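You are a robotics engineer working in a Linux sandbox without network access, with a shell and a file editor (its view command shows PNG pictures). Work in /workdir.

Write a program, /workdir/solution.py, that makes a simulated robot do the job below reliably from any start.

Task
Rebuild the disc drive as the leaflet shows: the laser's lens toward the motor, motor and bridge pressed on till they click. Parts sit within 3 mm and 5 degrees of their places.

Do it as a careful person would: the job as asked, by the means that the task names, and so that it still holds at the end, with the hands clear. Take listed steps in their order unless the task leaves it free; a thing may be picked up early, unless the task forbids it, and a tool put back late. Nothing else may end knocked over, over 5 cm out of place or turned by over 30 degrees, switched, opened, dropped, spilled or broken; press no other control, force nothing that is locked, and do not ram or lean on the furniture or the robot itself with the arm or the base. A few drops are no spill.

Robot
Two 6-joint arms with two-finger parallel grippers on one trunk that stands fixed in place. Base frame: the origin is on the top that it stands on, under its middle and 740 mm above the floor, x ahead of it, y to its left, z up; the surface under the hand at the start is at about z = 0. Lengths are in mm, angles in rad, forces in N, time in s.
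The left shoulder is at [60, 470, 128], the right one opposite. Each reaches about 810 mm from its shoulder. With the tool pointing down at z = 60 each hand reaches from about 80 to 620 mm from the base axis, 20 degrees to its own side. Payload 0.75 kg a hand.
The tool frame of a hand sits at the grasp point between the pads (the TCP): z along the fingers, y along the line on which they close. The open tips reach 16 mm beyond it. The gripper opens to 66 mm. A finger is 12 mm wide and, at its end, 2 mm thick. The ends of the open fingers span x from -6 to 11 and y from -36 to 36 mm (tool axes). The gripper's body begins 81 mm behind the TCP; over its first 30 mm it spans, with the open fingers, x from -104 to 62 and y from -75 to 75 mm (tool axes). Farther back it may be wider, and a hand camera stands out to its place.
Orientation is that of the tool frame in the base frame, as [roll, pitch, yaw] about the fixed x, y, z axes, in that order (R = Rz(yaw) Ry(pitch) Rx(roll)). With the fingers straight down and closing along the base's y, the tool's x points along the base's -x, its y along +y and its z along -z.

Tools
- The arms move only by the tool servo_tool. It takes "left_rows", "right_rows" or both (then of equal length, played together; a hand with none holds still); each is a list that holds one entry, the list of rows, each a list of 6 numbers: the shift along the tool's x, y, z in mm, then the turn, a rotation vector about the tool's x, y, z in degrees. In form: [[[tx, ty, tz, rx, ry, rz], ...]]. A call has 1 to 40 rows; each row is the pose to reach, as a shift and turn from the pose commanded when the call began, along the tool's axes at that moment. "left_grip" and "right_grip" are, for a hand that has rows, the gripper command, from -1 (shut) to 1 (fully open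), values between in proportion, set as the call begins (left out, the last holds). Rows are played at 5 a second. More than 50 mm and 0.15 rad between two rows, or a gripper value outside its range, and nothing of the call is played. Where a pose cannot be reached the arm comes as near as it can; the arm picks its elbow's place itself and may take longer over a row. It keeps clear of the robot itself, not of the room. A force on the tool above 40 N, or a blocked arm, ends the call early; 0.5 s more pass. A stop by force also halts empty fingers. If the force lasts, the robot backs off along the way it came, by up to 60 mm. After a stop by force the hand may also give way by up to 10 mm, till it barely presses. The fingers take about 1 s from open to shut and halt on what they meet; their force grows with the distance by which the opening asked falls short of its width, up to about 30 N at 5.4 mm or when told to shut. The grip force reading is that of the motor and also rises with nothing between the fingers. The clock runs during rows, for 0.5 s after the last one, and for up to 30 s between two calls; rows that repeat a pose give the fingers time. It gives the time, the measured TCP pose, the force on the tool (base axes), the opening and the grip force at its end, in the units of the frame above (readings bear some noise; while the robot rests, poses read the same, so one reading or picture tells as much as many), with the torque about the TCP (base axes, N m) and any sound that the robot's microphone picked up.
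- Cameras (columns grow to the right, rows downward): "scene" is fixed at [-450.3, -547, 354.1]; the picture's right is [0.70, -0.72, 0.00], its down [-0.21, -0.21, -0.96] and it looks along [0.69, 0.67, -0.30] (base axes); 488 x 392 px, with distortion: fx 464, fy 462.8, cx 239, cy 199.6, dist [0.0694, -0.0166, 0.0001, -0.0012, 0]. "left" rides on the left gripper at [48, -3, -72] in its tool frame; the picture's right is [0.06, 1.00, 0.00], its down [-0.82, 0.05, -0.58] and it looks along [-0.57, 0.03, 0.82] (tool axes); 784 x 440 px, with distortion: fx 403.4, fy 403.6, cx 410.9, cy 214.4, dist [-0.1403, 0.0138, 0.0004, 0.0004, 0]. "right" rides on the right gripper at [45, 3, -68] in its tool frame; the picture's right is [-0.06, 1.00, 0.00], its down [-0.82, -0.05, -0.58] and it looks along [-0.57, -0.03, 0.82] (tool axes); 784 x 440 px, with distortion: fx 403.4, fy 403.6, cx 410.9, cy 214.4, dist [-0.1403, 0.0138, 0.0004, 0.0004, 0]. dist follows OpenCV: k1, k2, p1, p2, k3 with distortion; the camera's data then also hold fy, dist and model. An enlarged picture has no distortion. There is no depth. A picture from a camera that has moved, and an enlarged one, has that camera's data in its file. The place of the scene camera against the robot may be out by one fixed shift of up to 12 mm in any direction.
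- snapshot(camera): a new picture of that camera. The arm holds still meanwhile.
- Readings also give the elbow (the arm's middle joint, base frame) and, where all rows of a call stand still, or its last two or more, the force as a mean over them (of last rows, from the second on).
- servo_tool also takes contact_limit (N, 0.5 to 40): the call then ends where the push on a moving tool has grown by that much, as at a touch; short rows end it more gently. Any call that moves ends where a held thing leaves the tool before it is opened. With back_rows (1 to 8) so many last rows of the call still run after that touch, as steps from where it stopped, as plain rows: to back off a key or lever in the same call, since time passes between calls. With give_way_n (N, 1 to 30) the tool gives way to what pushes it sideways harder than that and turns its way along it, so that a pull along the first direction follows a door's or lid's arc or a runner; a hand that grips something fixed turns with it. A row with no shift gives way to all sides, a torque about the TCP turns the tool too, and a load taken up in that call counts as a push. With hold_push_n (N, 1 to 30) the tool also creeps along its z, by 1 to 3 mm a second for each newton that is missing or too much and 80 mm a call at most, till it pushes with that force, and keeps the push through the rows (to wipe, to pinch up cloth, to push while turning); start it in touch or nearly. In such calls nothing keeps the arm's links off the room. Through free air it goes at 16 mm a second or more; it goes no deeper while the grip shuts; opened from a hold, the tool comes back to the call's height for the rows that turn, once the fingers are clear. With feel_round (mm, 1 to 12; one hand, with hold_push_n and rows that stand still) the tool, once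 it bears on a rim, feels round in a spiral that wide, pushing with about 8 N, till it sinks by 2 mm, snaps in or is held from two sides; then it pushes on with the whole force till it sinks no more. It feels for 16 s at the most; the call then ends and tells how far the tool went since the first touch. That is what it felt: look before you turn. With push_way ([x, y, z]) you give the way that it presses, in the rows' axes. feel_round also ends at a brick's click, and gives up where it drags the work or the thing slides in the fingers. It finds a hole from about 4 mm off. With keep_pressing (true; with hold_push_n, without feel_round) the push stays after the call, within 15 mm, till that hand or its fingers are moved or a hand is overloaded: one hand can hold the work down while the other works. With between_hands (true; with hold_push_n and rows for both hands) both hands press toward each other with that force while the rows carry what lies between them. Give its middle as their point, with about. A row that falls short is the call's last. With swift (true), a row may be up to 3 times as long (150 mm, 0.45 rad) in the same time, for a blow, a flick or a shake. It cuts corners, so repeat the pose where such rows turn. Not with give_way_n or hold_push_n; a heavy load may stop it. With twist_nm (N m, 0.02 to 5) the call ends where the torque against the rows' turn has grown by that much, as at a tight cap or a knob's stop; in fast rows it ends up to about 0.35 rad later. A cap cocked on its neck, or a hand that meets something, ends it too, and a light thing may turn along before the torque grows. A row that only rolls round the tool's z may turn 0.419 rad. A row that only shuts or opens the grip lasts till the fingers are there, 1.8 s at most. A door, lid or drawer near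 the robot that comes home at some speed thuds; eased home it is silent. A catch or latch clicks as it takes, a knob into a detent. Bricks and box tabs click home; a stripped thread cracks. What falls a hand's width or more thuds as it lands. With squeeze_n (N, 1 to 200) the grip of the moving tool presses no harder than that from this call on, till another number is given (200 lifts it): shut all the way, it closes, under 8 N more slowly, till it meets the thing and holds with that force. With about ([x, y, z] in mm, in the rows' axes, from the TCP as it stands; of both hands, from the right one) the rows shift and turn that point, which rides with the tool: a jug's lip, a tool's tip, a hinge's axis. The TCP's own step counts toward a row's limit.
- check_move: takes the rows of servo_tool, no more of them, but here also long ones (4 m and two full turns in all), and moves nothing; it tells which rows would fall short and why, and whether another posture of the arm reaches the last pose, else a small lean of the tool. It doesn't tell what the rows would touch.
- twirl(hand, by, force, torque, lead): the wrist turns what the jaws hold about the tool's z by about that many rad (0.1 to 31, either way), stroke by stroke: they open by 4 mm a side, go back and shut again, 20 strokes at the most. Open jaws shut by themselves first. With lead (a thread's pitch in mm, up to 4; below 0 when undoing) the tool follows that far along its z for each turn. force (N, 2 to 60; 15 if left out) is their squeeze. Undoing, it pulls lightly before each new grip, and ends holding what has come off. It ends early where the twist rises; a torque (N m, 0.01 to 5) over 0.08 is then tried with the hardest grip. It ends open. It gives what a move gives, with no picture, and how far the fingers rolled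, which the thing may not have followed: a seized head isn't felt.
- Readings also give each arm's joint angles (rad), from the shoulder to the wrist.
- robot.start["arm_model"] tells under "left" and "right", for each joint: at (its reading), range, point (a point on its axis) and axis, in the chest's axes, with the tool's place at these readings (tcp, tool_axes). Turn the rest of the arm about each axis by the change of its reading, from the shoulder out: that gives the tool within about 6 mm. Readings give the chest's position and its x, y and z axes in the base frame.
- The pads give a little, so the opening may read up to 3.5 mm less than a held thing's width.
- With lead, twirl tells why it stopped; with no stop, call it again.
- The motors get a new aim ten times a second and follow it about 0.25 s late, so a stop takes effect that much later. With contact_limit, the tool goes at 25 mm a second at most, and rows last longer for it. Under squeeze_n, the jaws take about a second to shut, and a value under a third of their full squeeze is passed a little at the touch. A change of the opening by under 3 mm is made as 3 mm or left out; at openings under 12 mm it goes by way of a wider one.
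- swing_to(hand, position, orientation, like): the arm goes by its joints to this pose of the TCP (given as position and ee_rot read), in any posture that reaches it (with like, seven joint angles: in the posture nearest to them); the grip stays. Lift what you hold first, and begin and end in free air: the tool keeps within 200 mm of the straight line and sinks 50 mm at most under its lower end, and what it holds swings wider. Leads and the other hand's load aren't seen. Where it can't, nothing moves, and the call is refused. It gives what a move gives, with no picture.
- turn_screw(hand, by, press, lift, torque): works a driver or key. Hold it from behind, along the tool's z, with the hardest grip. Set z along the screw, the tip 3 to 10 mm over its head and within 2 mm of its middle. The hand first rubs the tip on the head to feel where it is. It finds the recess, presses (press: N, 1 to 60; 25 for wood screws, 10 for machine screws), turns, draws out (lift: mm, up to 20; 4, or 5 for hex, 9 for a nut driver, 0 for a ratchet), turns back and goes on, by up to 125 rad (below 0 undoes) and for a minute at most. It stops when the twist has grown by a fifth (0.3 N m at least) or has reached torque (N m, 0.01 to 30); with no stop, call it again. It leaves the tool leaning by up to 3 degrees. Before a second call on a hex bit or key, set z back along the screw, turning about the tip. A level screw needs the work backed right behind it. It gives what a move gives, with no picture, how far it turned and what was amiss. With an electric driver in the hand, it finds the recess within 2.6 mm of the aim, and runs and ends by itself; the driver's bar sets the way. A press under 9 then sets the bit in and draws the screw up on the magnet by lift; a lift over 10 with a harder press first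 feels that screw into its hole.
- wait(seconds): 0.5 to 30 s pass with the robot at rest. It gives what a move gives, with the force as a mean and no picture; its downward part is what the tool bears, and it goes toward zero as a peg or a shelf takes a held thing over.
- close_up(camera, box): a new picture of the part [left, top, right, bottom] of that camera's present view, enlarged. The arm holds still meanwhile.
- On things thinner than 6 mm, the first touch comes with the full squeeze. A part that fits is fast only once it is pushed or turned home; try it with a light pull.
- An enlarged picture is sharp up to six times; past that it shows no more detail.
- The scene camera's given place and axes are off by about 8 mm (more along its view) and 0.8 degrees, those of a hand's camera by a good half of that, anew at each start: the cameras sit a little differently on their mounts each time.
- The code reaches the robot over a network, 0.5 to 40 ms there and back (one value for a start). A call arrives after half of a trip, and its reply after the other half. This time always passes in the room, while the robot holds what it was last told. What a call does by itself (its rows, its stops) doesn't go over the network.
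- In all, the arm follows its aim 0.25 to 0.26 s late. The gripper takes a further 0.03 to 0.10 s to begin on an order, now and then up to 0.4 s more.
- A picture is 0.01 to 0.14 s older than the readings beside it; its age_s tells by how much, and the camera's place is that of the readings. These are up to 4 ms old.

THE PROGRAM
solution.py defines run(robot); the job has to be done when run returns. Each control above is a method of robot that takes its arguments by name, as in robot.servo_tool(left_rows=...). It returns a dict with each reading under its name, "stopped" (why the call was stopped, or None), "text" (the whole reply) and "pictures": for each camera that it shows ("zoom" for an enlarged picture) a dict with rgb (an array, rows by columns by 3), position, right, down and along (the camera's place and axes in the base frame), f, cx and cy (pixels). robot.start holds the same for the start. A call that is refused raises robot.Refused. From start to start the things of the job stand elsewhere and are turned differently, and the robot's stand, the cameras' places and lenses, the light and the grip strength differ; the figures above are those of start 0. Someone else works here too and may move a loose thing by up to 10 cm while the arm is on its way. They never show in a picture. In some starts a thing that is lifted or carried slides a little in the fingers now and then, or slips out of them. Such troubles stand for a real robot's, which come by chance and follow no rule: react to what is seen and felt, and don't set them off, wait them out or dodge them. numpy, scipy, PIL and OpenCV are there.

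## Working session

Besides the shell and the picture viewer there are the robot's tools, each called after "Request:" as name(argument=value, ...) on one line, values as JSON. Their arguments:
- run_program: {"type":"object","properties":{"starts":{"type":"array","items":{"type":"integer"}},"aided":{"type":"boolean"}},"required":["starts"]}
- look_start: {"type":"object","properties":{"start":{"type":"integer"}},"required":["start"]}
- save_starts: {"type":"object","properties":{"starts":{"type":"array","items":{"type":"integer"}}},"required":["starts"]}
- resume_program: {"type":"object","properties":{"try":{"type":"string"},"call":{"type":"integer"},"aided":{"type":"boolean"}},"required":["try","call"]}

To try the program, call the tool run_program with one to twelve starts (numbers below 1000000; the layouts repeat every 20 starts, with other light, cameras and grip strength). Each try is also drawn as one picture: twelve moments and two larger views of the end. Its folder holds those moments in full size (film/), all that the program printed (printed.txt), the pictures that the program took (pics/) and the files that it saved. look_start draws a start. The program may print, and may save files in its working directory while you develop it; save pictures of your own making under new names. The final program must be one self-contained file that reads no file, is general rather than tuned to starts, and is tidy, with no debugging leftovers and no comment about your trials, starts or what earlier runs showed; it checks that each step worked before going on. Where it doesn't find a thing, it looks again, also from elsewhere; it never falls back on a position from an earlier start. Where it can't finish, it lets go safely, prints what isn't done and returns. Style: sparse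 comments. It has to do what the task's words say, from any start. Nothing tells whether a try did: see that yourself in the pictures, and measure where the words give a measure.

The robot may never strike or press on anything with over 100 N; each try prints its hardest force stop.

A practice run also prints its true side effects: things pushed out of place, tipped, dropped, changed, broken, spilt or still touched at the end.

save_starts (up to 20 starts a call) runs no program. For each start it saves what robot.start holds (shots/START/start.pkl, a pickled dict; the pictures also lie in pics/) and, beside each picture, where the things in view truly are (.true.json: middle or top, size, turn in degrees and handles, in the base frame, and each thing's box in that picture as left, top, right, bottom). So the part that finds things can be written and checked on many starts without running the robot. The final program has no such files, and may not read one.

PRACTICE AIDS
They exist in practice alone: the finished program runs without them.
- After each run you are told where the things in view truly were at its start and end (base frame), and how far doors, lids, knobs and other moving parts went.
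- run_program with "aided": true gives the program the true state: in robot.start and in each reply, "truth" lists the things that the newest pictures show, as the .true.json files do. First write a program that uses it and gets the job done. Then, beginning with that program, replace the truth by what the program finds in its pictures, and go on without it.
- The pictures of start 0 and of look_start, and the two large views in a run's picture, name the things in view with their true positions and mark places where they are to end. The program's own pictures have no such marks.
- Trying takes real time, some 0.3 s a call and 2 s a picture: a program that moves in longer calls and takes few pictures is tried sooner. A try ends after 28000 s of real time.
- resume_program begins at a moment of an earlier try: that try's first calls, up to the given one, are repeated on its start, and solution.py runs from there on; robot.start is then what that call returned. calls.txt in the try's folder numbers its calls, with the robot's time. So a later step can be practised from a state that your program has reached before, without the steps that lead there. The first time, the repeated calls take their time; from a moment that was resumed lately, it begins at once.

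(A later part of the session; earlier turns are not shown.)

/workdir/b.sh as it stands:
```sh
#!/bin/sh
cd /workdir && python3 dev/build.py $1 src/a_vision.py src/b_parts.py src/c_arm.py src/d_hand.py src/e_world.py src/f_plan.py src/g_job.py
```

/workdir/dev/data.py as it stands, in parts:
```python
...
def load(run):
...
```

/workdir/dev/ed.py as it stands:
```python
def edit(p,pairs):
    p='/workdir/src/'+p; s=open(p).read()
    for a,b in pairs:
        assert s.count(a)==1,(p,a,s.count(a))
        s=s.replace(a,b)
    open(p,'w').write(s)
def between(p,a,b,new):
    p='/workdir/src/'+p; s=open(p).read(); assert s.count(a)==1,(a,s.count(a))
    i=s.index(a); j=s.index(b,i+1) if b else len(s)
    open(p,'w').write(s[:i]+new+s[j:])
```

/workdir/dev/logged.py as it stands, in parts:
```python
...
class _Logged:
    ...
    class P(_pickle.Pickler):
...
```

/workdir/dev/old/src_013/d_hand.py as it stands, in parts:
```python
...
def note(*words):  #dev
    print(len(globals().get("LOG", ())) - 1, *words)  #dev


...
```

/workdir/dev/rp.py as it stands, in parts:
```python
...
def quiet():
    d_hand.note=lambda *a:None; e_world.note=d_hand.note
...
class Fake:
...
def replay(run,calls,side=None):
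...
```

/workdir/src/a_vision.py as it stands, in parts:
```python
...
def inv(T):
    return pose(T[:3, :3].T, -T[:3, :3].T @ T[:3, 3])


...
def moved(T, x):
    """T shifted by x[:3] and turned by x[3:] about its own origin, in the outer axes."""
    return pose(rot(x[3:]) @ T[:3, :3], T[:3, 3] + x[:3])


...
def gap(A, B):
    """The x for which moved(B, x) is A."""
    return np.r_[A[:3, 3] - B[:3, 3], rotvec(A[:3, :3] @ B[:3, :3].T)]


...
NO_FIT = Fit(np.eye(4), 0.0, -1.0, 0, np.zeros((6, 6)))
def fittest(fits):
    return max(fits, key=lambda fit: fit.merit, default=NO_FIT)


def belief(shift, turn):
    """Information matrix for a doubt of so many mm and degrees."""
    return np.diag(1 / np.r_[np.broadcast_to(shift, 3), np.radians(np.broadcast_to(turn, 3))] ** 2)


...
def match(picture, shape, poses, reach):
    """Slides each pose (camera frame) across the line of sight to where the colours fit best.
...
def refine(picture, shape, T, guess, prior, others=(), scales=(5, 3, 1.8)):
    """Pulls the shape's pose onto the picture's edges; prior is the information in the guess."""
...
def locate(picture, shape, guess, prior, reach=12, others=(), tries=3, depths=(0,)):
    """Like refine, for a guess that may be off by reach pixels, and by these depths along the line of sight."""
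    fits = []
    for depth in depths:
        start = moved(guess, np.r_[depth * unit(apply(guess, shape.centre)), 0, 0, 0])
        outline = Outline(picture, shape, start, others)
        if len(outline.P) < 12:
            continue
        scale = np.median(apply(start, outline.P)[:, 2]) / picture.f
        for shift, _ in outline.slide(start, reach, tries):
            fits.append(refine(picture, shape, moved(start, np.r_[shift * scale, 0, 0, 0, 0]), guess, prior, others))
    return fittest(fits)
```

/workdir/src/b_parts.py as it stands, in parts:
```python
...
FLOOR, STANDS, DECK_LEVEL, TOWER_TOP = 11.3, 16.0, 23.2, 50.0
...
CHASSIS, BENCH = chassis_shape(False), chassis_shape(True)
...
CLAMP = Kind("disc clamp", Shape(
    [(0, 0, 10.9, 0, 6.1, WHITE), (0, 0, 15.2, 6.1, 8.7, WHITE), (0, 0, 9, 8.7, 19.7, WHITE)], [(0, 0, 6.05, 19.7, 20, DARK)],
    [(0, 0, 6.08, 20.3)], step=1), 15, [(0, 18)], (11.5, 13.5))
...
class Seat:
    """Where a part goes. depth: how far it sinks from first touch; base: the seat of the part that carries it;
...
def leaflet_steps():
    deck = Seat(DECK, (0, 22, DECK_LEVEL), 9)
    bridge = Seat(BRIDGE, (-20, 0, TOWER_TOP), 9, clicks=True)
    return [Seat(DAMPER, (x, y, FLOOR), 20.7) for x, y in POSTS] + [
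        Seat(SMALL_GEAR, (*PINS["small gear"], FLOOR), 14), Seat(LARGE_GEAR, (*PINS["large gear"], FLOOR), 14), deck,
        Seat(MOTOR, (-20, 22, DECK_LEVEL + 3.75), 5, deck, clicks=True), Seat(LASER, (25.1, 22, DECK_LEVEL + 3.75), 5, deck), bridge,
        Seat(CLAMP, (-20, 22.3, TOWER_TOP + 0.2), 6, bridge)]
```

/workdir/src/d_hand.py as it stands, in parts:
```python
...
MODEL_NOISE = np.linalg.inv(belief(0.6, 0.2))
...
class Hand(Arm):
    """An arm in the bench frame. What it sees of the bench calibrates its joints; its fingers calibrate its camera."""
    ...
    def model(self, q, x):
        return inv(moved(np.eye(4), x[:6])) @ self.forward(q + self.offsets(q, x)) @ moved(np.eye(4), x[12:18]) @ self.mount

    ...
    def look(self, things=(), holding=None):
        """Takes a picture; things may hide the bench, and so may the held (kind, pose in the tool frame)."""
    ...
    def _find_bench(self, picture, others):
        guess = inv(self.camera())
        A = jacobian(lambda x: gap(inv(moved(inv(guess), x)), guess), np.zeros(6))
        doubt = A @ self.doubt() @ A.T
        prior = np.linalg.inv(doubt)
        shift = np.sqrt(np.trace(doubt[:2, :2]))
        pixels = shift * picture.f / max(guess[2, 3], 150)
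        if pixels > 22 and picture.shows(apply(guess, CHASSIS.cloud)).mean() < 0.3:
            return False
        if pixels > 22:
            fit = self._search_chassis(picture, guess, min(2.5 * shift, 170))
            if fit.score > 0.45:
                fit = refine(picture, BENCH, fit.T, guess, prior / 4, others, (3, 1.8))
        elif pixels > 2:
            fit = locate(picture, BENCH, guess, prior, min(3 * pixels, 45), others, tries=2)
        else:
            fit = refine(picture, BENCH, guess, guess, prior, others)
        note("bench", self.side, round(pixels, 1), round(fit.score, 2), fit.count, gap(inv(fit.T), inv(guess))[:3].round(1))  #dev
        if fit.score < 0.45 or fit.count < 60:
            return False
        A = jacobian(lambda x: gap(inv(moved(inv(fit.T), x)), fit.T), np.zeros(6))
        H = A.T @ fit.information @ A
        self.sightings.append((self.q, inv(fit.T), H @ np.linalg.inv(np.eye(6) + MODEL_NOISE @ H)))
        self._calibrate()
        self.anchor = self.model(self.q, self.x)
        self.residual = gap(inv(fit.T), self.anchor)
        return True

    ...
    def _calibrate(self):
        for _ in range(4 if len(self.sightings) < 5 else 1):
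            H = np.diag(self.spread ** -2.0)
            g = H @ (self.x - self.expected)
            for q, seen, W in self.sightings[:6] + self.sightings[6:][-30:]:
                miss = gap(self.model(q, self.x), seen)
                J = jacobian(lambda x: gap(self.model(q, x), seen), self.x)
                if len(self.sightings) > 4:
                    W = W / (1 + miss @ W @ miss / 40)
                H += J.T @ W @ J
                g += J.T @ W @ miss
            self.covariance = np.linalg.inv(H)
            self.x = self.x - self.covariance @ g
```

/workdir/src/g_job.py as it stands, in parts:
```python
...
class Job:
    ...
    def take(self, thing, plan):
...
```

View /workdir/view/a.png

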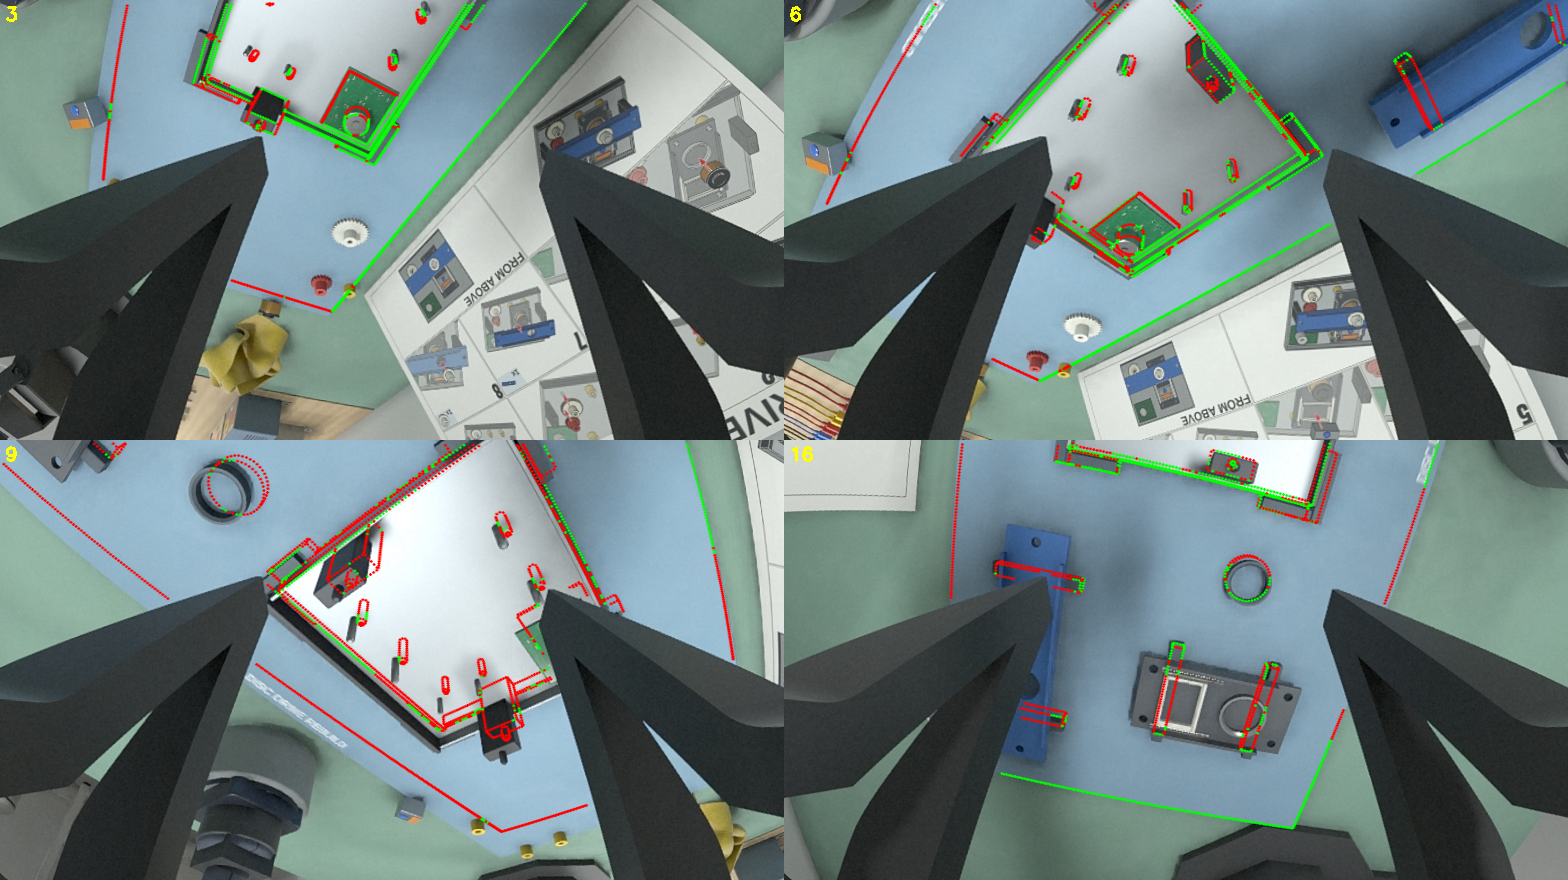

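```bash
cd /workdir/dev && for r in ../runs/013* ../runs/014*; do echo $r; for s in left right; do grep " bench $s" $r/printed.txt | awk '{printf "%s:%s ", $1, $5; if (NR==22) exit}'; echo; done; done; cat > t_hop.py <<'E'
from rp import *
quiet()
V,F=replay('014_start107',[3,6,9,16],'left')
rng=np.random.default_rng(0)
for n,v in V.items():
    for rep in range(2):
        t=time.time(); best=refine(v.picture,BENCH,v.back,v.back,belief(30,8)); hist=[]
        for k in range(16):
            C=np.linalg.inv(best.information/150+belief(30,8)*1e-3)
            G=moved(best.T,rng.multivariate_normal(np.zeros(6),C*(1.0 if k%2 else 4.0)))
            f=refine(v.picture,BENCH,G,G,belief(30,8),scales=(14,9,5,3,1.8))
            if f.merit>best.merit: best=f
            hist.append('%.2f'%f.score)
        print(n,' '.join(hist),'|',round(best.score,2),round(best.merit,2),gap(inv(best.T),v.camera)[:3],round(time.time()-t,1))
E
python3 t_hop.py
```

```text
../runs/013_start1
3:0.85 6:0.69 9:0.7 12:0.9 16:0.69 210:0.54 213:0.56 226:0.62 229:0.57 238:0.67 241:0.69 243:0.75 246:0.74 309:0.6 330:0.57 340:0.73 343:0.71 345:0.7 347:0.69 360:0.7 364:0.76 367:0.84 
20:0.72 23:0.73 26:0.65 29:0.98 33:0.74 43:0.68 45:0.74 47:0.78 49:0.75 52:0.7 58:0.67 66:0.66 70:0.63 74:0.65 76:0.56 78:0.62 81:0.7 85:0.99 93:0.7 97:0.7 99:0.72 101:0.76 
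../runs/013_start6
3:0.87 6:0.71 9:0.72 12:0.92 15:0.72 254:0.56 257:0.56 266:0.68 270:0.69 274:0.71 276:0.76 279:0.73 285:0.65 295:0.83 297:0.82 299:0.81 301:0.8 314:0.77 353:0.69 356:0.63 366:0.82 370:0.85 
19:0.72 22:0.71 25:0.63 28:0.74 32:0.61 42:0.67 46:0.74 50:0.69 52:0.73 54:0.72 56:0.8 58:0.75 61:0.68 65:0.96 73:0.7 77:0.67 81:0.67 85:0.67 89:0.64 91:0.64 93:0.58 96:0.66 
../runs/014_start102
3:0.62 6:0.64 9:0.67 12:0.91 17:0.69 202:0.56 211:0.56 214:0.61 216:0.75 219:0.69 288:0.7 298:0.75 302:0.74 305:0.74 307:0.72 314:0.76 319:0.64 322:0.64 331:0.61 335:0.62 337:0.63 339:0.63 
22:0.75 25:0.72 28:0.67 32:0.68 36:0.88 45:0.75 49:0.77 51:0.84 53:0.81 56:0.72 62:0.79 73:0.64 77:0.64 79:0.61 81:0.61 84:0.66 89:0.83 100:0.74 103:0.74 106:0.73 108:0.75 110:0.75 
../runs/014_start105
3:0.84 6:0.68 10:0.68 13:0.92 16:0.65 204:0.8 214:0.79 218:0.79 220:0.78 222:0.78 224:0.79 226:0.78 229:0.73 236:0.46 245:0.7 248:0.77 250:0.79 253:0.77 335:0.71 345:0.76 349:0.75 352:0.77 
20:0.71 23:0.68 26:0.62 31:0.71 35:0.68 44:0.62 46:0.64 50:0.63 52:0.7 54:0.71 57:0.69 63:0.6 76:0.66 80:0.64 82:0.62 84:0.59 87:0.65 91:0.96 101:0.72 105:0.74 109:0.75 111:0.75 
../runs/014_start107
3:0.57 6:0.49 9:0.32 12:0.31 16:0.55 200:0.13 203:0.19 212:0.14 216:0.12 220:0.1 224:0.12 226:0.07 230:0.12 234:0.1 236:0.08 240:0.07 242:0.07 244:0.08 246:0.09 248:0.1 251:0.11 253:0.11 
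21:0.74 24:0.76 28:0.68 32:0.68 35:0.66 46:0.69 50:0.73 52:0.74 56:0.73 58:0.71 60:0.68 63:0.7 67:0.92 76:0.68 79:0.68 81:0.64 83:0.62 86:0.69 94:0.63 97:0.62 105:0.79 108:0.81 
../runs/014_start110
3:0.72 6:0.67 10:0.63 13:0.67 225:0.51 235:0.71 238:0.73 240:0.74 243:0.7 330:0.59 340:0.67 343:0.67 345:0.75 353:0.68 357:0.56 367:0.58 371:0.61 375:0.62 377:0.64 380:0.57 
17:0.73 20:0.79 24:0.7 28:0.73 38:0.75 42:0.76 44:0.79 46:0.74 49:0.75 54:0.71 57:0.63 67:0.68 71:0.64 73:0.65 75:0.63 78:0.66 82:0.71 86:0.96 94:0.76 98:0.77 102:0.77 104:0.77 
3 0.85 0.85 0.85 0.85 0.85 0.85 0.85 0.85 0.85 0.85 0.85 0.85 0.85 0.85 0.85 0.85 | 0.85 0.83 [ -7.7  -13.4  -10.38] 1.4
3 0.85 0.85 0.85 0.85 0.85 0.85 0.85 0.85 0.85 0.85 0.85 0.85 0.84 0.85 0.85 0.85 | 0.85 0.83 [ -7.7  -13.4  -10.38] 1.4
6 0.69 0.69 0.69 0.69 0.69 0.68 0.68 0.69 0.69 0.69 0.69 0.69 0.69 0.69 0.68 0.69 | 0.69 0.66 [ -1.41  -2.44 -10.41] 2.1
6 0.50 0.55 0.48 0.68 0.69 0.69 0.69 0.69 0.69 0.69 0.69 0.69 0.69 0.69 0.69 0.69 | 0.69 0.66 [ -1.41  -2.44 -10.41] 2.2
9 0.29 0.32 0.68 0.67 0.67 0.67 0.68 0.67 0.68 0.68 0.68 0.67 0.67 0.67 0.67 0.67 | 0.68 0.67 [-1.99 -9.17 -7.98] 1.9
9 0.39 0.67 0.68 0.67 0.68 0.67 0.67 0.68 0.68 0.67 0.67 0.68 0.67 0.68 0.68 0.68 | 0.68 0.67 [-1.98 -9.17 -7.97] 1.9
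16 0.61 0.61 0.61 0.61 0.61 0.61 0.61 0.61 0.61 0.61 0.61 0.61 0.61 0.61 0.61 0.61 | 0.61 0.66 [ 1.71 -6.18 -5.09] 1.4
16 0.61 0.61 0.61 0.61 0.61 0.61 0.61 0.61 0.61 0.61 0.61 0.61 0.61 0.61 0.61 0.61 | 0.61 0.66 [ 1.7  -6.18 -5.09] 1.6
```

```bash
cd /workdir/dev && python3 - <<'E'
from ed import *
edit('a_vision.py',[('''    return fittest(fits)''','''    return fittest(fits)


def shake(picture, shape, T, others, rounds):
    """Jolts a fit about and lets it settle again, to get it out of a false match."""
    loose, best, random = belief(30, 8), NO_FIT, np.random.default_rng(rounds)
    for k in range(rounds):
        best = fittest([best, refine(picture, shape, T, T, loose, others, (14, 9, 5, 3, 1.8))])
        if best is NO_FIT:
            break
        spread = np.linalg.cholesky(np.linalg.inv(best.information / 150 + loose))
        T = moved(best.T, spread @ random.normal(0, 1 + k % 2, 6))
    return best''')])
edit('d_hand.py',[('''        note("bench", self.side''','''        if len(self.sightings) < 5 or fit.score < 0.6:
            shaken = shake(picture, BENCH, fit.T if fit.count else guess, others, 8 if len(self.sightings) < 5 or fit.score < 0.45 else 2)
            if shaken.score > fit.score + 0.04:
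                note("shaken", round(fit.score, 2), round(shaken.score, 2))  #dev
                fit = fittest([fit, refine(picture, BENCH, shaken.T, guess, prior / 4, others, (3, 1.8))])
        note("bench", self.side'''),
('''        self.sightings.append((self.q, inv(fit.T), H @ np.linalg.inv(np.eye(6) + MODEL_NOISE @ H)))
        self._calibrate()
''','''        sighting = (self.q, inv(fit.T), H @ np.linalg.inv(np.eye(6) + MODEL_NOISE @ H))
        self.sightings.append(sighting)
        self._calibrate()
        if fit.score > 0.6 and fit.count > 400 and np.linalg.norm(gap(inv(fit.T), self.model(self.q, self.x))[:3]) > 4:
            note("recalibrating")  #dev
            self.sightings = [(q, seen, W / 50) for q, seen, W in self.sightings[-5:-1]] + [sighting]
            self._calibrate()
'''),
('for _ in range(4 if len(self.sightings) < 5 else 1):','for _ in range(4 if len(self.sightings) < 6 else 1):'),
('if len(self.sightings) > 4:','if len(self.sightings) > 5:'),
])
edit('b_parts.py',[('Seat(CLAMP, (-20, 22.3, TOWER_TOP + 0.2), 6, bridge)','Seat(CLAMP, (-20, 22, TOWER_TOP - 1), 7.5, bridge)')])
E
python3 - <<'E'
import pickle,glob,numpy as np
for r in sorted(glob.glob('/workdir/runs/01[0-4]*/log.pkl')):
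    log=pickle.load(open(r,'rb')); out={'left':[],'right':[]}
    for i,(n,kw,rep) in enumerate(log):
        if n=='servo_tool':
            s='left' if 'left_rows' in kw else 'right'
            if rep[s+'_opening']>60 or rep[s+'_position'][2]>95: out[s].append(rep[s+'_ft_force'])
    print(r.split('/')[3],*[(s,len(v),np.array(v)[:,2].min(),np.array(v)[:,2].max(),np.abs(np.array(v)[:,:2]).max()) for s,v in out.items() if v])
E
cat > t_first.py <<'E'
"""first views of all runs, with extra errors in the guess"""
from rp import *
import d_hand
d_hand.note=lambda *a:None
rng=np.random.default_rng(1)
for d in sorted(glob.glob('/workdir/runs/0*'))[-13:]:
    run=d.split('/')[-1]; F=Fake(run); txt=''
    for side in('left','right'):
        calls=[n for n in sorted(F.P) if F.P[n]['hand']==side and not F.P[n]['zoom']][:3]
        if not calls: continue
        txt+='  '+side[0]
        for rep in range(3):
            h=Hand(F,side); h.x[6:12]+=rng.normal(0,0.025,6)*(rep>0); S=[]
            d_hand.note=lambda *a:S.append(a[3]) if a[0]=='bench' else S.append('R') if a[0]=='recalibrating' else None
            for n in calls[:3 if rep==0 else 1]: F.n=n; h.take(F.P[n]['read']); h.look()
            txt+=' '+'/'.join(map(str,S))
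    print(run,txt,flush=True)
E
time python3 t_first.py
```

```text
010_start1 ('left', 1, np.float64(-0.1), np.float64(-0.1), np.float64(3.8)) ('right', 118, np.float64(-2.7), np.float64(3.4), np.float64(13.0))
010_start4 ('left', 1, np.float64(1.4), np.float64(1.4), np.float64(4.7)) ('right', 118, np.float64(-2.8), np.float64(4.2), np.float64(11.7))
010_start8 ('left', 1, np.float64(1.8), np.float64(1.8), np.float64(4.8)) ('right', 118, np.float64(-2.1), np.float64(3.5), np.float64(12.3))
011_start4 ('right', 1, np.float64(1.1), np.float64(1.1), np.float64(4.0))
012_start4 ('right', 1, np.float64(0.5), np.float64(0.5), np.float64(4.8))
013_start1 ('left', 48, np.float64(-4.7), np.float64(3.5), np.float64(13.0)) ('right', 27, np.float64(-4.2), np.float64(3.7), np.float64(7.1))
013_start6 ('left', 17, np.float64(-4.7), np.float64(2.8), np.float64(10.5)) ('right', 25, np.float64(-4.1), np.float64(2.6), np.float64(8.0))
014_start102 ('left', 20, np.float64(-5.2), np.float64(3.2), np.float64(10.8)) ('right', 12, np.float64(-3.2), np.float64(3.2), np.float64(8.3))
014_start105 ('left', 22, np.float64(-4.7), np.float64(3.4), np.float64(12.8)) ('right', 15, np.float64(-3.7), np.float64(2.4), np.float64(9.6))
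014_start107 ('left', 20, np.float64(-4.3), np.float64(4.0), np.float64(16.4)) ('right', 19, np.float64(-4.1), np.float64(3.1), np.float64(9.9))
014_start110 ('left', 18, np.float64(-3.8), np.float64(2.6), np.float64(7.5)) ('right', 13, np.float64(-3.2), np.float64(2.9), np.float64(6.2))
009_start1   l 0.85/0.69/0.71 0.85 0.85  r 0.73/0.71/0.65 0.73 0.73
009_start4   l 0.69/0.69/0.63 0.69 0.69  r 0.73/0.77/0.66 0.72 0.72
010_start1 
010_start4 
010_start8 
011_start4 
012_start4 
013_start1   l 0.85/0.69/0.7 0.85 0.85  r 0.73/0.7/0.65 0.73 0.73
013_start6   l 0.87/0.71/0.72 0.87 0.87  r 0.72/0.7/0.63 0.72 0.73
014_start102   l 0.86/0.68/0.67 0.86 0.86  r 0.73/0.69/0.63 0.73 0.73
014_start105   l 0.84/0.68/0.69 0.84 0.84  r 0.71/0.68/0.62 0.71 0.71
014_start107   l 0.85/0.69/0.68 0.85 0.85  r 0.73/0.76/0.66 0.73 0.73
014_start110   l 0.72/0.67/0.63 0.72 0.72  r 0.72/0.79/0.66 0.72 0.72
real	2m20.417s
user	3m14.998s
sys	0m1.121s
```

```bash
cd /workdir; cat b.sh; wc -l src/*.py; cat src/a_vision.py
```

```text
#!/bin/sh
cd /workdir && python3 dev/build.py $1 src/a_vision.py src/b_parts.py src/c_arm.py src/d_hand.py src/e_world.py src/f_plan.py src/g_job.py
  442 src/a_vision.py
  109 src/b_parts.py
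  199 src/c_arm.py
  224 src/d_hand.py
  215 src/e_world.py
  259 src/f_plan.py
  430 src/g_job.py
 1878 total
import re

import cv2
import numpy as np
from scipy.spatial.transform import Rotation

UP = np.array([0.0, 0.0, 1.0])


# ---------------------------------------------------------------- poses

def pose(R=None, p=(0, 0, 0)):
    T = np.eye(4)
    if R is not None:
        T[:3, :3] = R
    T[:3, 3] = p
    return T


def inv(T):
    return pose(T[:3, :3].T, -T[:3, :3].T @ T[:3, 3])


def rot(vector):
    return cv2.Rodrigues(np.asarray(vector, float))[0]


def rotvec(R):
    v = np.array([R[2, 1] - R[1, 2], R[0, 2] - R[2, 0], R[1, 0] - R[0, 1]]) / 2
    sine = np.sqrt(v @ v)
    return v * np.arctan2(sine, (R[0, 0] + R[1, 1] + R[2, 2] - 1) / 2) / (sine + 1e-15)


def spin(degrees):
    return rot(UP * np.radians(degrees))


def apply(T, P):
    return np.asarray(P, float) @ T[:3, :3].T + T[:3, 3]


def unit(v):
    return v / (np.linalg.norm(v, axis=-1, keepdims=True) + 1e-12)


def moved(T, x):
    """T shifted by x[:3] and turned by x[3:] about its own origin, in the outer axes."""
    return pose(rot(x[3:]) @ T[:3, :3], T[:3, 3] + x[:3])


def raised(T, dz):
    return pose(T[:3, :3], T[:3, 3] + dz * UP)


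def tilt(T):
    return np.degrees(np.arccos(np.clip(T[2, 2], -1, 1)))


def gap(A, B):
    """The x for which moved(B, x) is A."""
    return np.r_[A[:3, 3] - B[:3, 3], rotvec(A[:3, :3] @ B[:3, :3].T)]


def jacobian(f, x, h=1e-4):
    y = f(x)
    return np.array([(f(x + h * e) - y) / h for e in np.eye(len(x))]).T


# ---------------------------------------------------------------- colours

BOARD, TABLE, WHITE, GREY, DARK, YELLOW, BRASS, ORANGE, RED, BLUE, GREEN = range(11)

# Mean and spread of log(R/G), log(B/G) and of the log brightness against the board's.
HUES = np.array([
    [-0.21, 0.13, -0.10, 0.06, 0.06, 0.45], [-0.22, -0.15, -0.55, 0.06, 0.07, 0.45],
    [0.01, -0.04, 0.20, 0.06, 0.08, 0.28], [-0.01, 0.00, -0.50, 0.06, 0.07, 0.30],
    [-0.02, 0.00, -1.45, 0.08, 0.09, 0.45], [0.19, -1.25, -0.10, 0.09, 0.35, 0.45],
    [0.17, -0.55, -0.85, 0.12, 0.22, 0.45], [0.65, -1.10, 0.10, 0.18, 0.38, 0.40],
    [0.95, -0.08, -0.30, 0.30, 0.14, 0.50], [-0.55, 0.52, -0.10, 0.20, 0.14, 0.50],
    [-0.85, -0.45, -0.60, 0.22, 0.12, 0.50]], np.float32)

# What a paint may also look like in shade or glare.
LOOKS = np.eye(len(HUES), dtype=np.float32)
LOOKS[WHITE, GREY] = 0.6
LOOKS[GREY, [WHITE, DARK]] = 0.7, 0.8
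LOOKS[DARK, GREY] = 0.6
LOOKS[YELLOW, BRASS] = 0.5
LOOKS[BRASS, [YELLOW, ORANGE, DARK]] = 0.6, 0.5, 0.4


def chroma(rgb):
    v = np.log(rgb.astype(np.float32) + 6)
    return np.stack([v[..., 0] - v[..., 1], v[..., 2] - v[..., 1], v.max(-1)], -1)


# ---------------------------------------------------------------- shapes

class Shape:
    """Solids, and the edges that they show.

    solids: boxes (x0, x1, y0, y1, z0, z1, paint) and upright cylinders (x, y, radius, z0, z1, paint);
    blanks: solids whose edges are not used; rings: level circles (x, y, radius, z); lines: pairs of points;
    bores: upright holes (x, y, radius, z0, z1) right through it.
    """

    def __init__(self, solids=(), blanks=(), rings=(), lines=(), step=2.0, bores=()):
        boxes, rounds = ([s for s in list(solids) + list(blanks) if len(s) == n] for n in (7, 6))
        self.boxes = np.array(boxes, float).reshape(-1, 7)[:, :6]
        self.rounds = np.array(rounds, float).reshape(-1, 6)[:, :5]
        self.paint = np.array([s[-1] for s in boxes + rounds], int)
        self.drums = [s[:5] for s in solids if len(s) == 6]
        self.step, self.bores = step, bores
        self.parts = []
        axes = np.eye(3)
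        for ends in [np.reshape(s[:6], (3, 2)).astype(float) for s in solids if len(s) == 7]:
            for k in range(3):
                i, j = (k + 1) % 3, (k + 2) % 3
                for a in (0, 1):
                    for b in (0, 1):
                        p = axes[i] * ends[i, a] + axes[j] * ends[j, b]
                        self._line(p + axes[k] * ends[k, 0], p + axes[k] * ends[k, 1],
                                   axes[i] * (2 * a - 1), axes[j] * (2 * b - 1))
        for x, y, r, z0, z1 in self.drums:
            self._circle(x, y, r, z1, UP, True)
            self._circle(x, y, r, z0, -UP, True)
        for x, y, r, z in rings:
            self._circle(x, y, r, z, UP if z > 0 else -UP, False)
        for x, y, r, z0, z1 in bores:
            self._circle(x, y, r, z1, UP, False)
            self._circle(x, y, r, z0, UP, False)
        for a, b in lines:
            self._line(np.array(a, float), np.array(b, float), UP, -UP)
        self.points, self.tangents, self.face_a, self.face_b = [np.vstack(c) for c in zip(*self.parts)]
        cloud = [self.points]
        for x, y, r, z0, z1 in self.rounds:
            t = np.linspace(0, 2 * np.pi, int(2 * r) + 6, endpoint=False)
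            cloud += [np.c_[x + r * np.cos(t), y + r * np.sin(t), z + 0 * t] for z in np.linspace(z0, z1, int((z1 - z0) / 4) + 2)]
            cloud += [np.c_[x + k * np.cos(t), y + k * np.sin(t), z1 + 0 * t] for k in np.arange(r - 3, 6, -3)]
        self.cloud = np.vstack(cloud)
        self.centre = (self.cloud.min(0) + self.cloud.max(0)) / 2
        self.radius = np.linalg.norm(self.cloud - self.centre, axis=1).max()

    def _spread(self, length, least=1):
        n = max(least, int(length / self.step + 0.37))
        return ((np.arange(n) + 0.5) / n)[:, None]

    def _line(self, a, b, face_a, face_b):
        length = np.linalg.norm(b - a)
        if length > 1.3 * self.step:
            P = a + self._spread(length) * (b - a)
            self.parts.append([P] + [np.tile(v, (len(P), 1)) for v in (unit(b - a), face_a, face_b)])

    def _circle(self, x, y, r, z, face, solid):
        t = 2 * np.pi * self._spread(2 * np.pi * r, 8)
        out = np.hstack([np.cos(t), np.sin(t), 0 * t])
        flat = np.tile(face, (len(t), 1))
        self.parts.append([[x, y, z] + r * out, np.cross(UP, out), flat, out if solid else flat])

    def edges(self, eye):
        """Edge points, their directions, and which of them face the eye."""
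        P, D = [self.points], [self.tangents]
        to_eye = unit(eye - self.points)
        facing = [np.maximum((to_eye * self.face_a).sum(1), (to_eye * self.face_b).sum(1)) > 0.03]
        for x, y, r, z0, z1 in self.drums:
            d = eye[:2] - [x, y]
            half = np.arccos(min(1.0, r / (np.hypot(*d) + 1e-9)))
            z = z0 + self._spread(z1 - z0) * (z1 - z0)
            steep = np.hypot(*d) > r + 0.15 * abs(eye[2] - z1) and z1 - z0 > self.step
            for a in np.arctan2(d[1], d[0]) + np.array([-half, half]):
                P.append([x + r * np.cos(a), y + r * np.sin(a), 0] + z * UP)
                D.append(np.tile(UP, (len(z), 1)))
                facing.append(np.full(len(z), steep))
        return np.vstack(P), np.vstack(D), np.concatenate(facing)

    def _entries(self, P, d, grow=0.0):
        """For each ray P + t d and each solid, grown by so much, the first t >= 0 inside it, or infinity."""
        P, d = P.reshape(-1, 1, 3), d.reshape(-1, 1, 3)
        d = np.where(np.abs(d) < 1e-6, 1e-6, d)
        a = (self.boxes[:, 0::2] - grow - P) / d
        b = (self.boxes[:, 1::2] + grow - P) / d
        near, far = np.minimum(a, b).max(2), np.maximum(a, b).min(2)
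        o = P[..., :2] - self.rounds[:, :2]
        a, b = (d[..., :2] ** 2).sum(2), (o * d[..., :2]).sum(2)
        half = np.sqrt(np.maximum(b * b - a * ((o * o).sum(2) - (self.rounds[:, 2] + grow) ** 2), 0))
        u = (self.rounds[:, 3] - grow - P[..., 2]) / d[..., 2]
        v = (self.rounds[:, 4] + grow - P[..., 2]) / d[..., 2]
        near = np.maximum(np.hstack([near, np.maximum((-b - half) / a, np.minimum(u, v))]), 0)
        far = np.hstack([far, np.minimum((-b + half) / a, np.maximum(u, v))])
        return np.where(near < far, near, np.inf)

    def hides(self, P, eye, grow=-0.08):
        hidden = (self._entries(P, eye - P, grow) < 1).any(1)
        for x, y, r, z0, z1 in self.bores:
            rims = [P + (eye - P) * np.maximum((z - P[:, 2:]) / (eye[2] - P[:, 2:]), 0) for z in (z0, z1)]
            low, high = (np.hypot(*(rim[:, :2] - [x, y]).T) for rim in rims)
            hidden &= (low > r + 0.05 - max(grow, 0)) | (high > r - 0.6 - grow) | (eye[2] < z1)
        return hidden

    def cast(self, P, d):
        """The paint that each ray meets first (or -1), and how far along."""
        t = self._entries(P, d)
        return np.where(np.isfinite(t).any(1), self.paint[t.argmin(1)], -1), t.min(1)


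# ---------------------------------------------------------------- pictures

class Picture:
    def __init__(self, data):
        self.rgb = np.ascontiguousarray(data["rgb"])
        self.height, self.width = self.rgb.shape[:2]
        self.f = float(data["f"])
        self.K = np.array([[self.f, 0, data["cx"]], [0, data.get("fy", self.f), data["cy"]], [0, 0, 1]])
        self.dist = np.array(data.get("dist", np.zeros(5)), float)
        axes = np.array([data["right"], data["down"], data["along"]], float).T
        self.given = pose(Rotation.from_matrix(axes).as_matrix(), data["position"])
        self.covered = np.zeros((self.height, self.width), bool)
        self.tone = cv2.GaussianBlur(np.sqrt(self.rgb.astype(np.float32) + 20) * 20, (0, 0), 0.7)
        self._slopes = None
        self.cast = np.float32([0, 0, 5.2])

    def project(self, P):
        z = np.maximum(P[..., 2], 1.0)
        x, y = P[..., 0] / z, P[..., 1] / z
        k1, k2, p1, p2 = self.dist[:4]
        r2 = x * x + y * y
        g = 1 + k1 * np.minimum(r2, 2.5) + k2 * np.minimum(r2, 2.5) ** 2
        u = x * g + 2 * p1 * x * y + p2 * (r2 + 2 * x * x)
        v = y * g + p1 * (r2 + 2 * y * y) + 2 * p2 * x * y
        return np.stack([u * self.K[0, 0] + self.K[0, 2], v * self.K[1, 1] + self.K[1, 2]], -1)

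    def rays(self, uv):
        uv = np.asarray(uv, float).reshape(-1, 1, 2)
        xy = cv2.undistortPointsIter(uv, self.K, self.dist, None, None, (cv2.TERM_CRITERIA_COUNT, 12, 0))[:, 0]
        return np.c_[xy, np.ones(len(xy))]

    def shows(self, P, margin=3):
        """Which points (camera frame) lie in the picture and not behind the fingers."""
        uv = self.project(P)
        ok = (P[:, 2] > 20) & (uv > margin).all(1) & (uv < [self.width - 1 - margin, self.height - 1 - margin]).all(1)
        u, v = np.round(uv[ok]).astype(int).T
        ok[ok] = ~self.covered[v, u]
        return ok

    def sample(self, image, uv):
        uv = uv.astype(np.float32)
        return cv2.remap(image, uv[..., 0], uv[..., 1], cv2.INTER_LINEAR, borderMode=cv2.BORDER_REPLICATE)

    def balance(self, cast):
        """Takes the colour cast and the exposure from the board and the table."""
        F = chroma(cv2.blur(self.rgb, (3, 3))[::5, ::5][~self.covered[::5, ::5]])
        self.cast = cast
        for width in (0.11, 0.06):
            offsets = [F - HUES[k, :3] - [0, 0, 0.1] for k in (BOARD, TABLE)]
            near = np.vstack([o[(np.hypot(*(o - self.cast)[:, :2].T) < width) & (o[:, 2] > 4.3)] for o in offsets])
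            if len(near) > 300:
                self.cast = np.median(near, axis=0).astype(np.float32)

    def paints(self, P):
        """How well the picture shows each paint at a grid of points (camera frame)."""
        F = chroma(self.sample(self.rgb, self.project(P))) - self.cast
        p = (1 + (((F[..., None, :] - HUES[:, :3]) / HUES[:, 3:]) ** 2).sum(-1) / 6) ** -4.5
        p /= p.sum(-1, keepdims=True)
        return p @ LOOKS.T * self.shows(P.reshape(-1, 3), 1).reshape(*P.shape[:2], 1)

    def slopes(self):
        """The colour structure tensor (xx, xy, yy)."""
        if self._slopes is None:
            soft = cv2.GaussianBlur(self.tone, (0, 0), 0.6)
            gx, gy = (cv2.Sobel(soft, cv2.CV_32F, *d) / 8 for d in ((1, 0), (0, 1)))
            self._slopes = np.dstack([(gx * gx).sum(2), (gx * gy).sum(2), (gy * gy).sum(2)])
        return self._slopes


class Outline:
    """The edges of a shape that a picture should show, with the shape at T in the camera frame."""

    def __init__(self, picture, shape, T, others=()):
        self.picture = picture
        eye = inv(T)[:3, 3]
        P, D, ok = shape.edges(eye)
        C = apply(T, P)
        ok &= picture.shows(C)
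        ok &= np.abs((D * unit(eye - P)).sum(1)) < 0.97
        ok[ok] = ~shape.hides(P[ok], eye)
        for other, at, grow in others:
            back = inv(at)
            ok[ok] = ~other.hides(apply(back, C[ok]), back[:3, 3], grow)
        self.index = np.flatnonzero(ok)
        self.P, self.D = P[ok], D[ok]

    def drawn(self, T):
        """Pixel places and unit normals."""
        uv = self.picture.project(apply(T, self.P))
        along = unit(self.picture.project(apply(T, self.P + 0.1 * self.D)) - uv)
        return uv, along[:, ::-1] * [-1, 1]

    def seek(self, T, reach, keep=4):
        """Finds the strongest image edges within reach (pixels) across each edge point."""
        pic = self.picture
        uv, normal = self.drawn(T)
        along = normal[:, ::-1] * [-1, 1]
        s = np.arange(-reach - 1.5, reach + 1.6, 0.5)
        line = uv[:, None] + s[None, :, None] * normal[:, None]
        tone = sum(pic.sample(pic.tone, line + k * along[:, None]) for k in (-1.6, 0, 1.6)) / 3
        g = np.linalg.norm(tone[:, 3:] - tone[:, :-3], axis=2) / 1.5
        s = (s[3:] + s[:-3]) / 2
        a, b, c = g[:, :-2], g[:, 1:-1], g[:, 2:]
        strength = np.where((b > a) & (b >= c), b, 0)
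        at = s[1:-1] + 0.25 * (a - c) / np.minimum(a - 2 * b + c, -1e-6)
        best = np.argsort(-strength, axis=1)[:, :keep]
        strength, at = np.take_along_axis(strength, best, 1), np.take_along_axis(at, best, 1)
        at = np.where(strength > 0, at, 0)
        self.weight = np.clip((strength - 3.0) / 7.0, 0, 1)
        found = uv[:, None] + at[..., None] * normal[:, None]
        self.found = pic.rays(found).reshape(len(uv), -1, 3)[..., :2]
        C = apply(T, self.P)
        D = self.D @ T[:3, :3].T
        flat = unit(D[:, :2] - C[:, :2] / C[:, 2:] * D[:, 2:])
        self.normal = flat[:, ::-1] * [-1, 1]

    def misfit(self, T, scale):
        """Residuals (pixels), weights and the Jacobian against moved(T, x)."""
        C = apply(T, self.P)
        xy = C[:, :2] / C[:, 2:]
        f = self.picture.f
        r = f * ((xy[:, None] - self.found) * self.normal[:, None]).sum(2)
        w = self.weight * np.maximum(1 - (r / scale) ** 2, 0) ** 2
        pick = np.argmax(w, axis=1)[:, None]
        r, w = np.take_along_axis(r, pick, 1)[:, 0], np.take_along_axis(w, pick, 1)[:, 0]
        J = f * np.c_[self.normal, -(self.normal * xy).sum(1)] / C[:, 2:]
        return r, w, np.hstack([J, np.cross(C - T[:3, 3], J)])

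    def slide(self, T, reach, count=3):
        """The best few shifts (pixels) of the whole outline, with their scores."""
        uv, n = self.drawn(T)
        uv, n = uv[::1 + len(uv) // 350], n[::1 + len(n) // 350]
        stride = 1.0 if reach < 25 else 2.0
        s = np.arange(-reach, reach + 0.1, stride)
        shifts = np.stack(np.meshgrid(s, s), -1).reshape(-1, 2)
        S = self.picture.sample(self.picture.slopes(), uv[:, None] + shifts[None])
        nx, ny = n[:, :1].astype(np.float32), n[:, 1:].astype(np.float32)
        across = S[..., 0] * nx * nx + 2 * S[..., 1] * nx * ny + S[..., 2] * ny * ny
        total = S[..., 0] + S[..., 2] + 1e-3
        score = (across / (total + 50) * (across / total) ** 3).mean(0).reshape(len(s), len(s))
        peaks = np.flatnonzero(score >= cv2.dilate(score, np.ones((3, 3), np.uint8)))
        peaks = peaks[np.argsort(-score.ravel()[peaks])[:count]]
        return [(shifts[k], score.ravel()[k]) for k in peaks]


class Fit:
    """score: the share of the edges that were found; merit also weighs how telling they are, and the guess."""

    def __init__(self, T, score, merit, count, information):
        self.T, self.score, self.merit, self.count, self.information = T, score, merit, count, information


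NO_FIT = Fit(np.eye(4), 0.0, -1.0, 0, np.zeros((6, 6)))


def fittest(fits):
    return max(fits, key=lambda fit: fit.merit, default=NO_FIT)


def belief(shift, turn):
    """Information matrix for a doubt of so many mm and degrees."""
    return np.diag(1 / np.r_[np.broadcast_to(shift, 3), np.radians(np.broadcast_to(turn, 3))] ** 2)


def turned(information, R):
    both = np.kron(np.eye(2), R[:3, :3])
    return both @ information @ both.T


def match(picture, shape, poses, reach):
    """Slides each pose (camera frame) across the line of sight to where the colours fit best.
    Gives (score, pose) pairs, the best first."""
    step = min(shape.radius / 9, 4.0)
    centre = apply(poses[0], shape.centre)
    u = unit(np.cross([0, 1, 0], centre))
    v = unit(np.cross(centre, u))
    inner, extra = int(shape.radius / step + 3.5), int(np.ceil(reach / step))
    s = np.arange(-inner - extra, inner + extra + 1) * step
    grid = centre + s[None, :, None] * u + s[:, None, None] * v
    paints = np.unique(shape.paint)
    seen = np.ascontiguousarray(picture.paints(grid)[..., paints], np.float32)
    window = grid[extra:len(s) - extra, extra:len(s) - extra]
    found = []
    for T in poses:
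        shift = apply(T, shape.centre) - centre
        paint = shape.cast(inv(T)[:3, 3], (window + shift) @ T[:3, :3])[0].reshape(window.shape[:2])
        rim = (cv2.dilate(np.uint8(paint >= 0), np.ones((5, 5))) > 0) & (paint < 0)
        masks = paint[..., None] == paints
        area = masks.sum((0, 1))
        share = np.sqrt(area) / (np.sqrt(area).sum() + 1e-9)
        kernel = share * (masks / np.maximum(area, 1) - rim[..., None] / max(rim.sum(), 1))
        _, score, _, (i, j) = cv2.minMaxLoc(cv2.matchTemplate(seen, np.float32(kernel), cv2.TM_CCORR))
        found.append((score, pose(T[:3, :3], T[:3, 3] - shift + step * ((i - extra) * u + (j - extra) * v))))
    return sorted(found, key=lambda pair: -pair[0])


def refine(picture, shape, T, guess, prior, others=(), scales=(5, 3, 1.8)):
    """Pulls the shape's pose onto the picture's edges; prior is the information in the guess."""
    for scale in scales:
        outline = Outline(picture, shape, T, others)
        if len(outline.P) < 12:
            return NO_FIT
        outline.seek(T, scale + 2)
        noise = max(1.0, len(outline.P) / 150) * (scale / 3) ** 2
        for _ in range(5):
            r, w, J = outline.misfit(T, scale)
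            H = J.T @ (J * w[:, None]) / noise
            T = moved(T, -np.linalg.solve(H + prior, J.T @ (w * r) / noise + prior @ gap(T, guess)))
    r, w, J = outline.misfit(T, scales[-1])
    leverage = (J * np.linalg.solve(J.T @ J / noise + prior, J.T).T).sum(1)
    strayed = gap(T, guess) @ prior @ gap(T, guess)
    return Fit(T, float(w.mean()), (w.mean() + np.average(w, weights=leverage)) / 2 - 0.004 * min(strayed, 25), len(w), H)


def locate(picture, shape, guess, prior, reach=12, others=(), tries=3, depths=(0,)):
    """Like refine, for a guess that may be off by reach pixels, and by these depths along the line of sight."""
    fits = []
    for depth in depths:
        start = moved(guess, np.r_[depth * unit(apply(guess, shape.centre)), 0, 0, 0])
        outline = Outline(picture, shape, start, others)
        if len(outline.P) < 12:
            continue
        scale = np.median(apply(start, outline.P)[:, 2]) / picture.f
        for shift, _ in outline.slide(start, reach, tries):
            fits.append(refine(picture, shape, moved(start, np.r_[shift * scale, 0, 0, 0, 0]), guess, prior, others))
    return fittest(fits)


def shake(picture, shape, T, others, rounds):
    """Jolts a fit about and lets it settle again, to get it out of a false match."""
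    loose, best, random = belief(30, 8), NO_FIT, np.random.default_rng(rounds)
    for k in range(rounds):
        best = fittest([best, refine(picture, shape, T, T, loose, others, (14, 9, 5, 3, 1.8))])
        if best is NO_FIT:
            break
        spread = np.linalg.cholesky(np.linalg.inv(best.information / 150 + loose))
        T = moved(best.T, spread @ random.normal(0, 1 + k % 2, 6))
    return best
```

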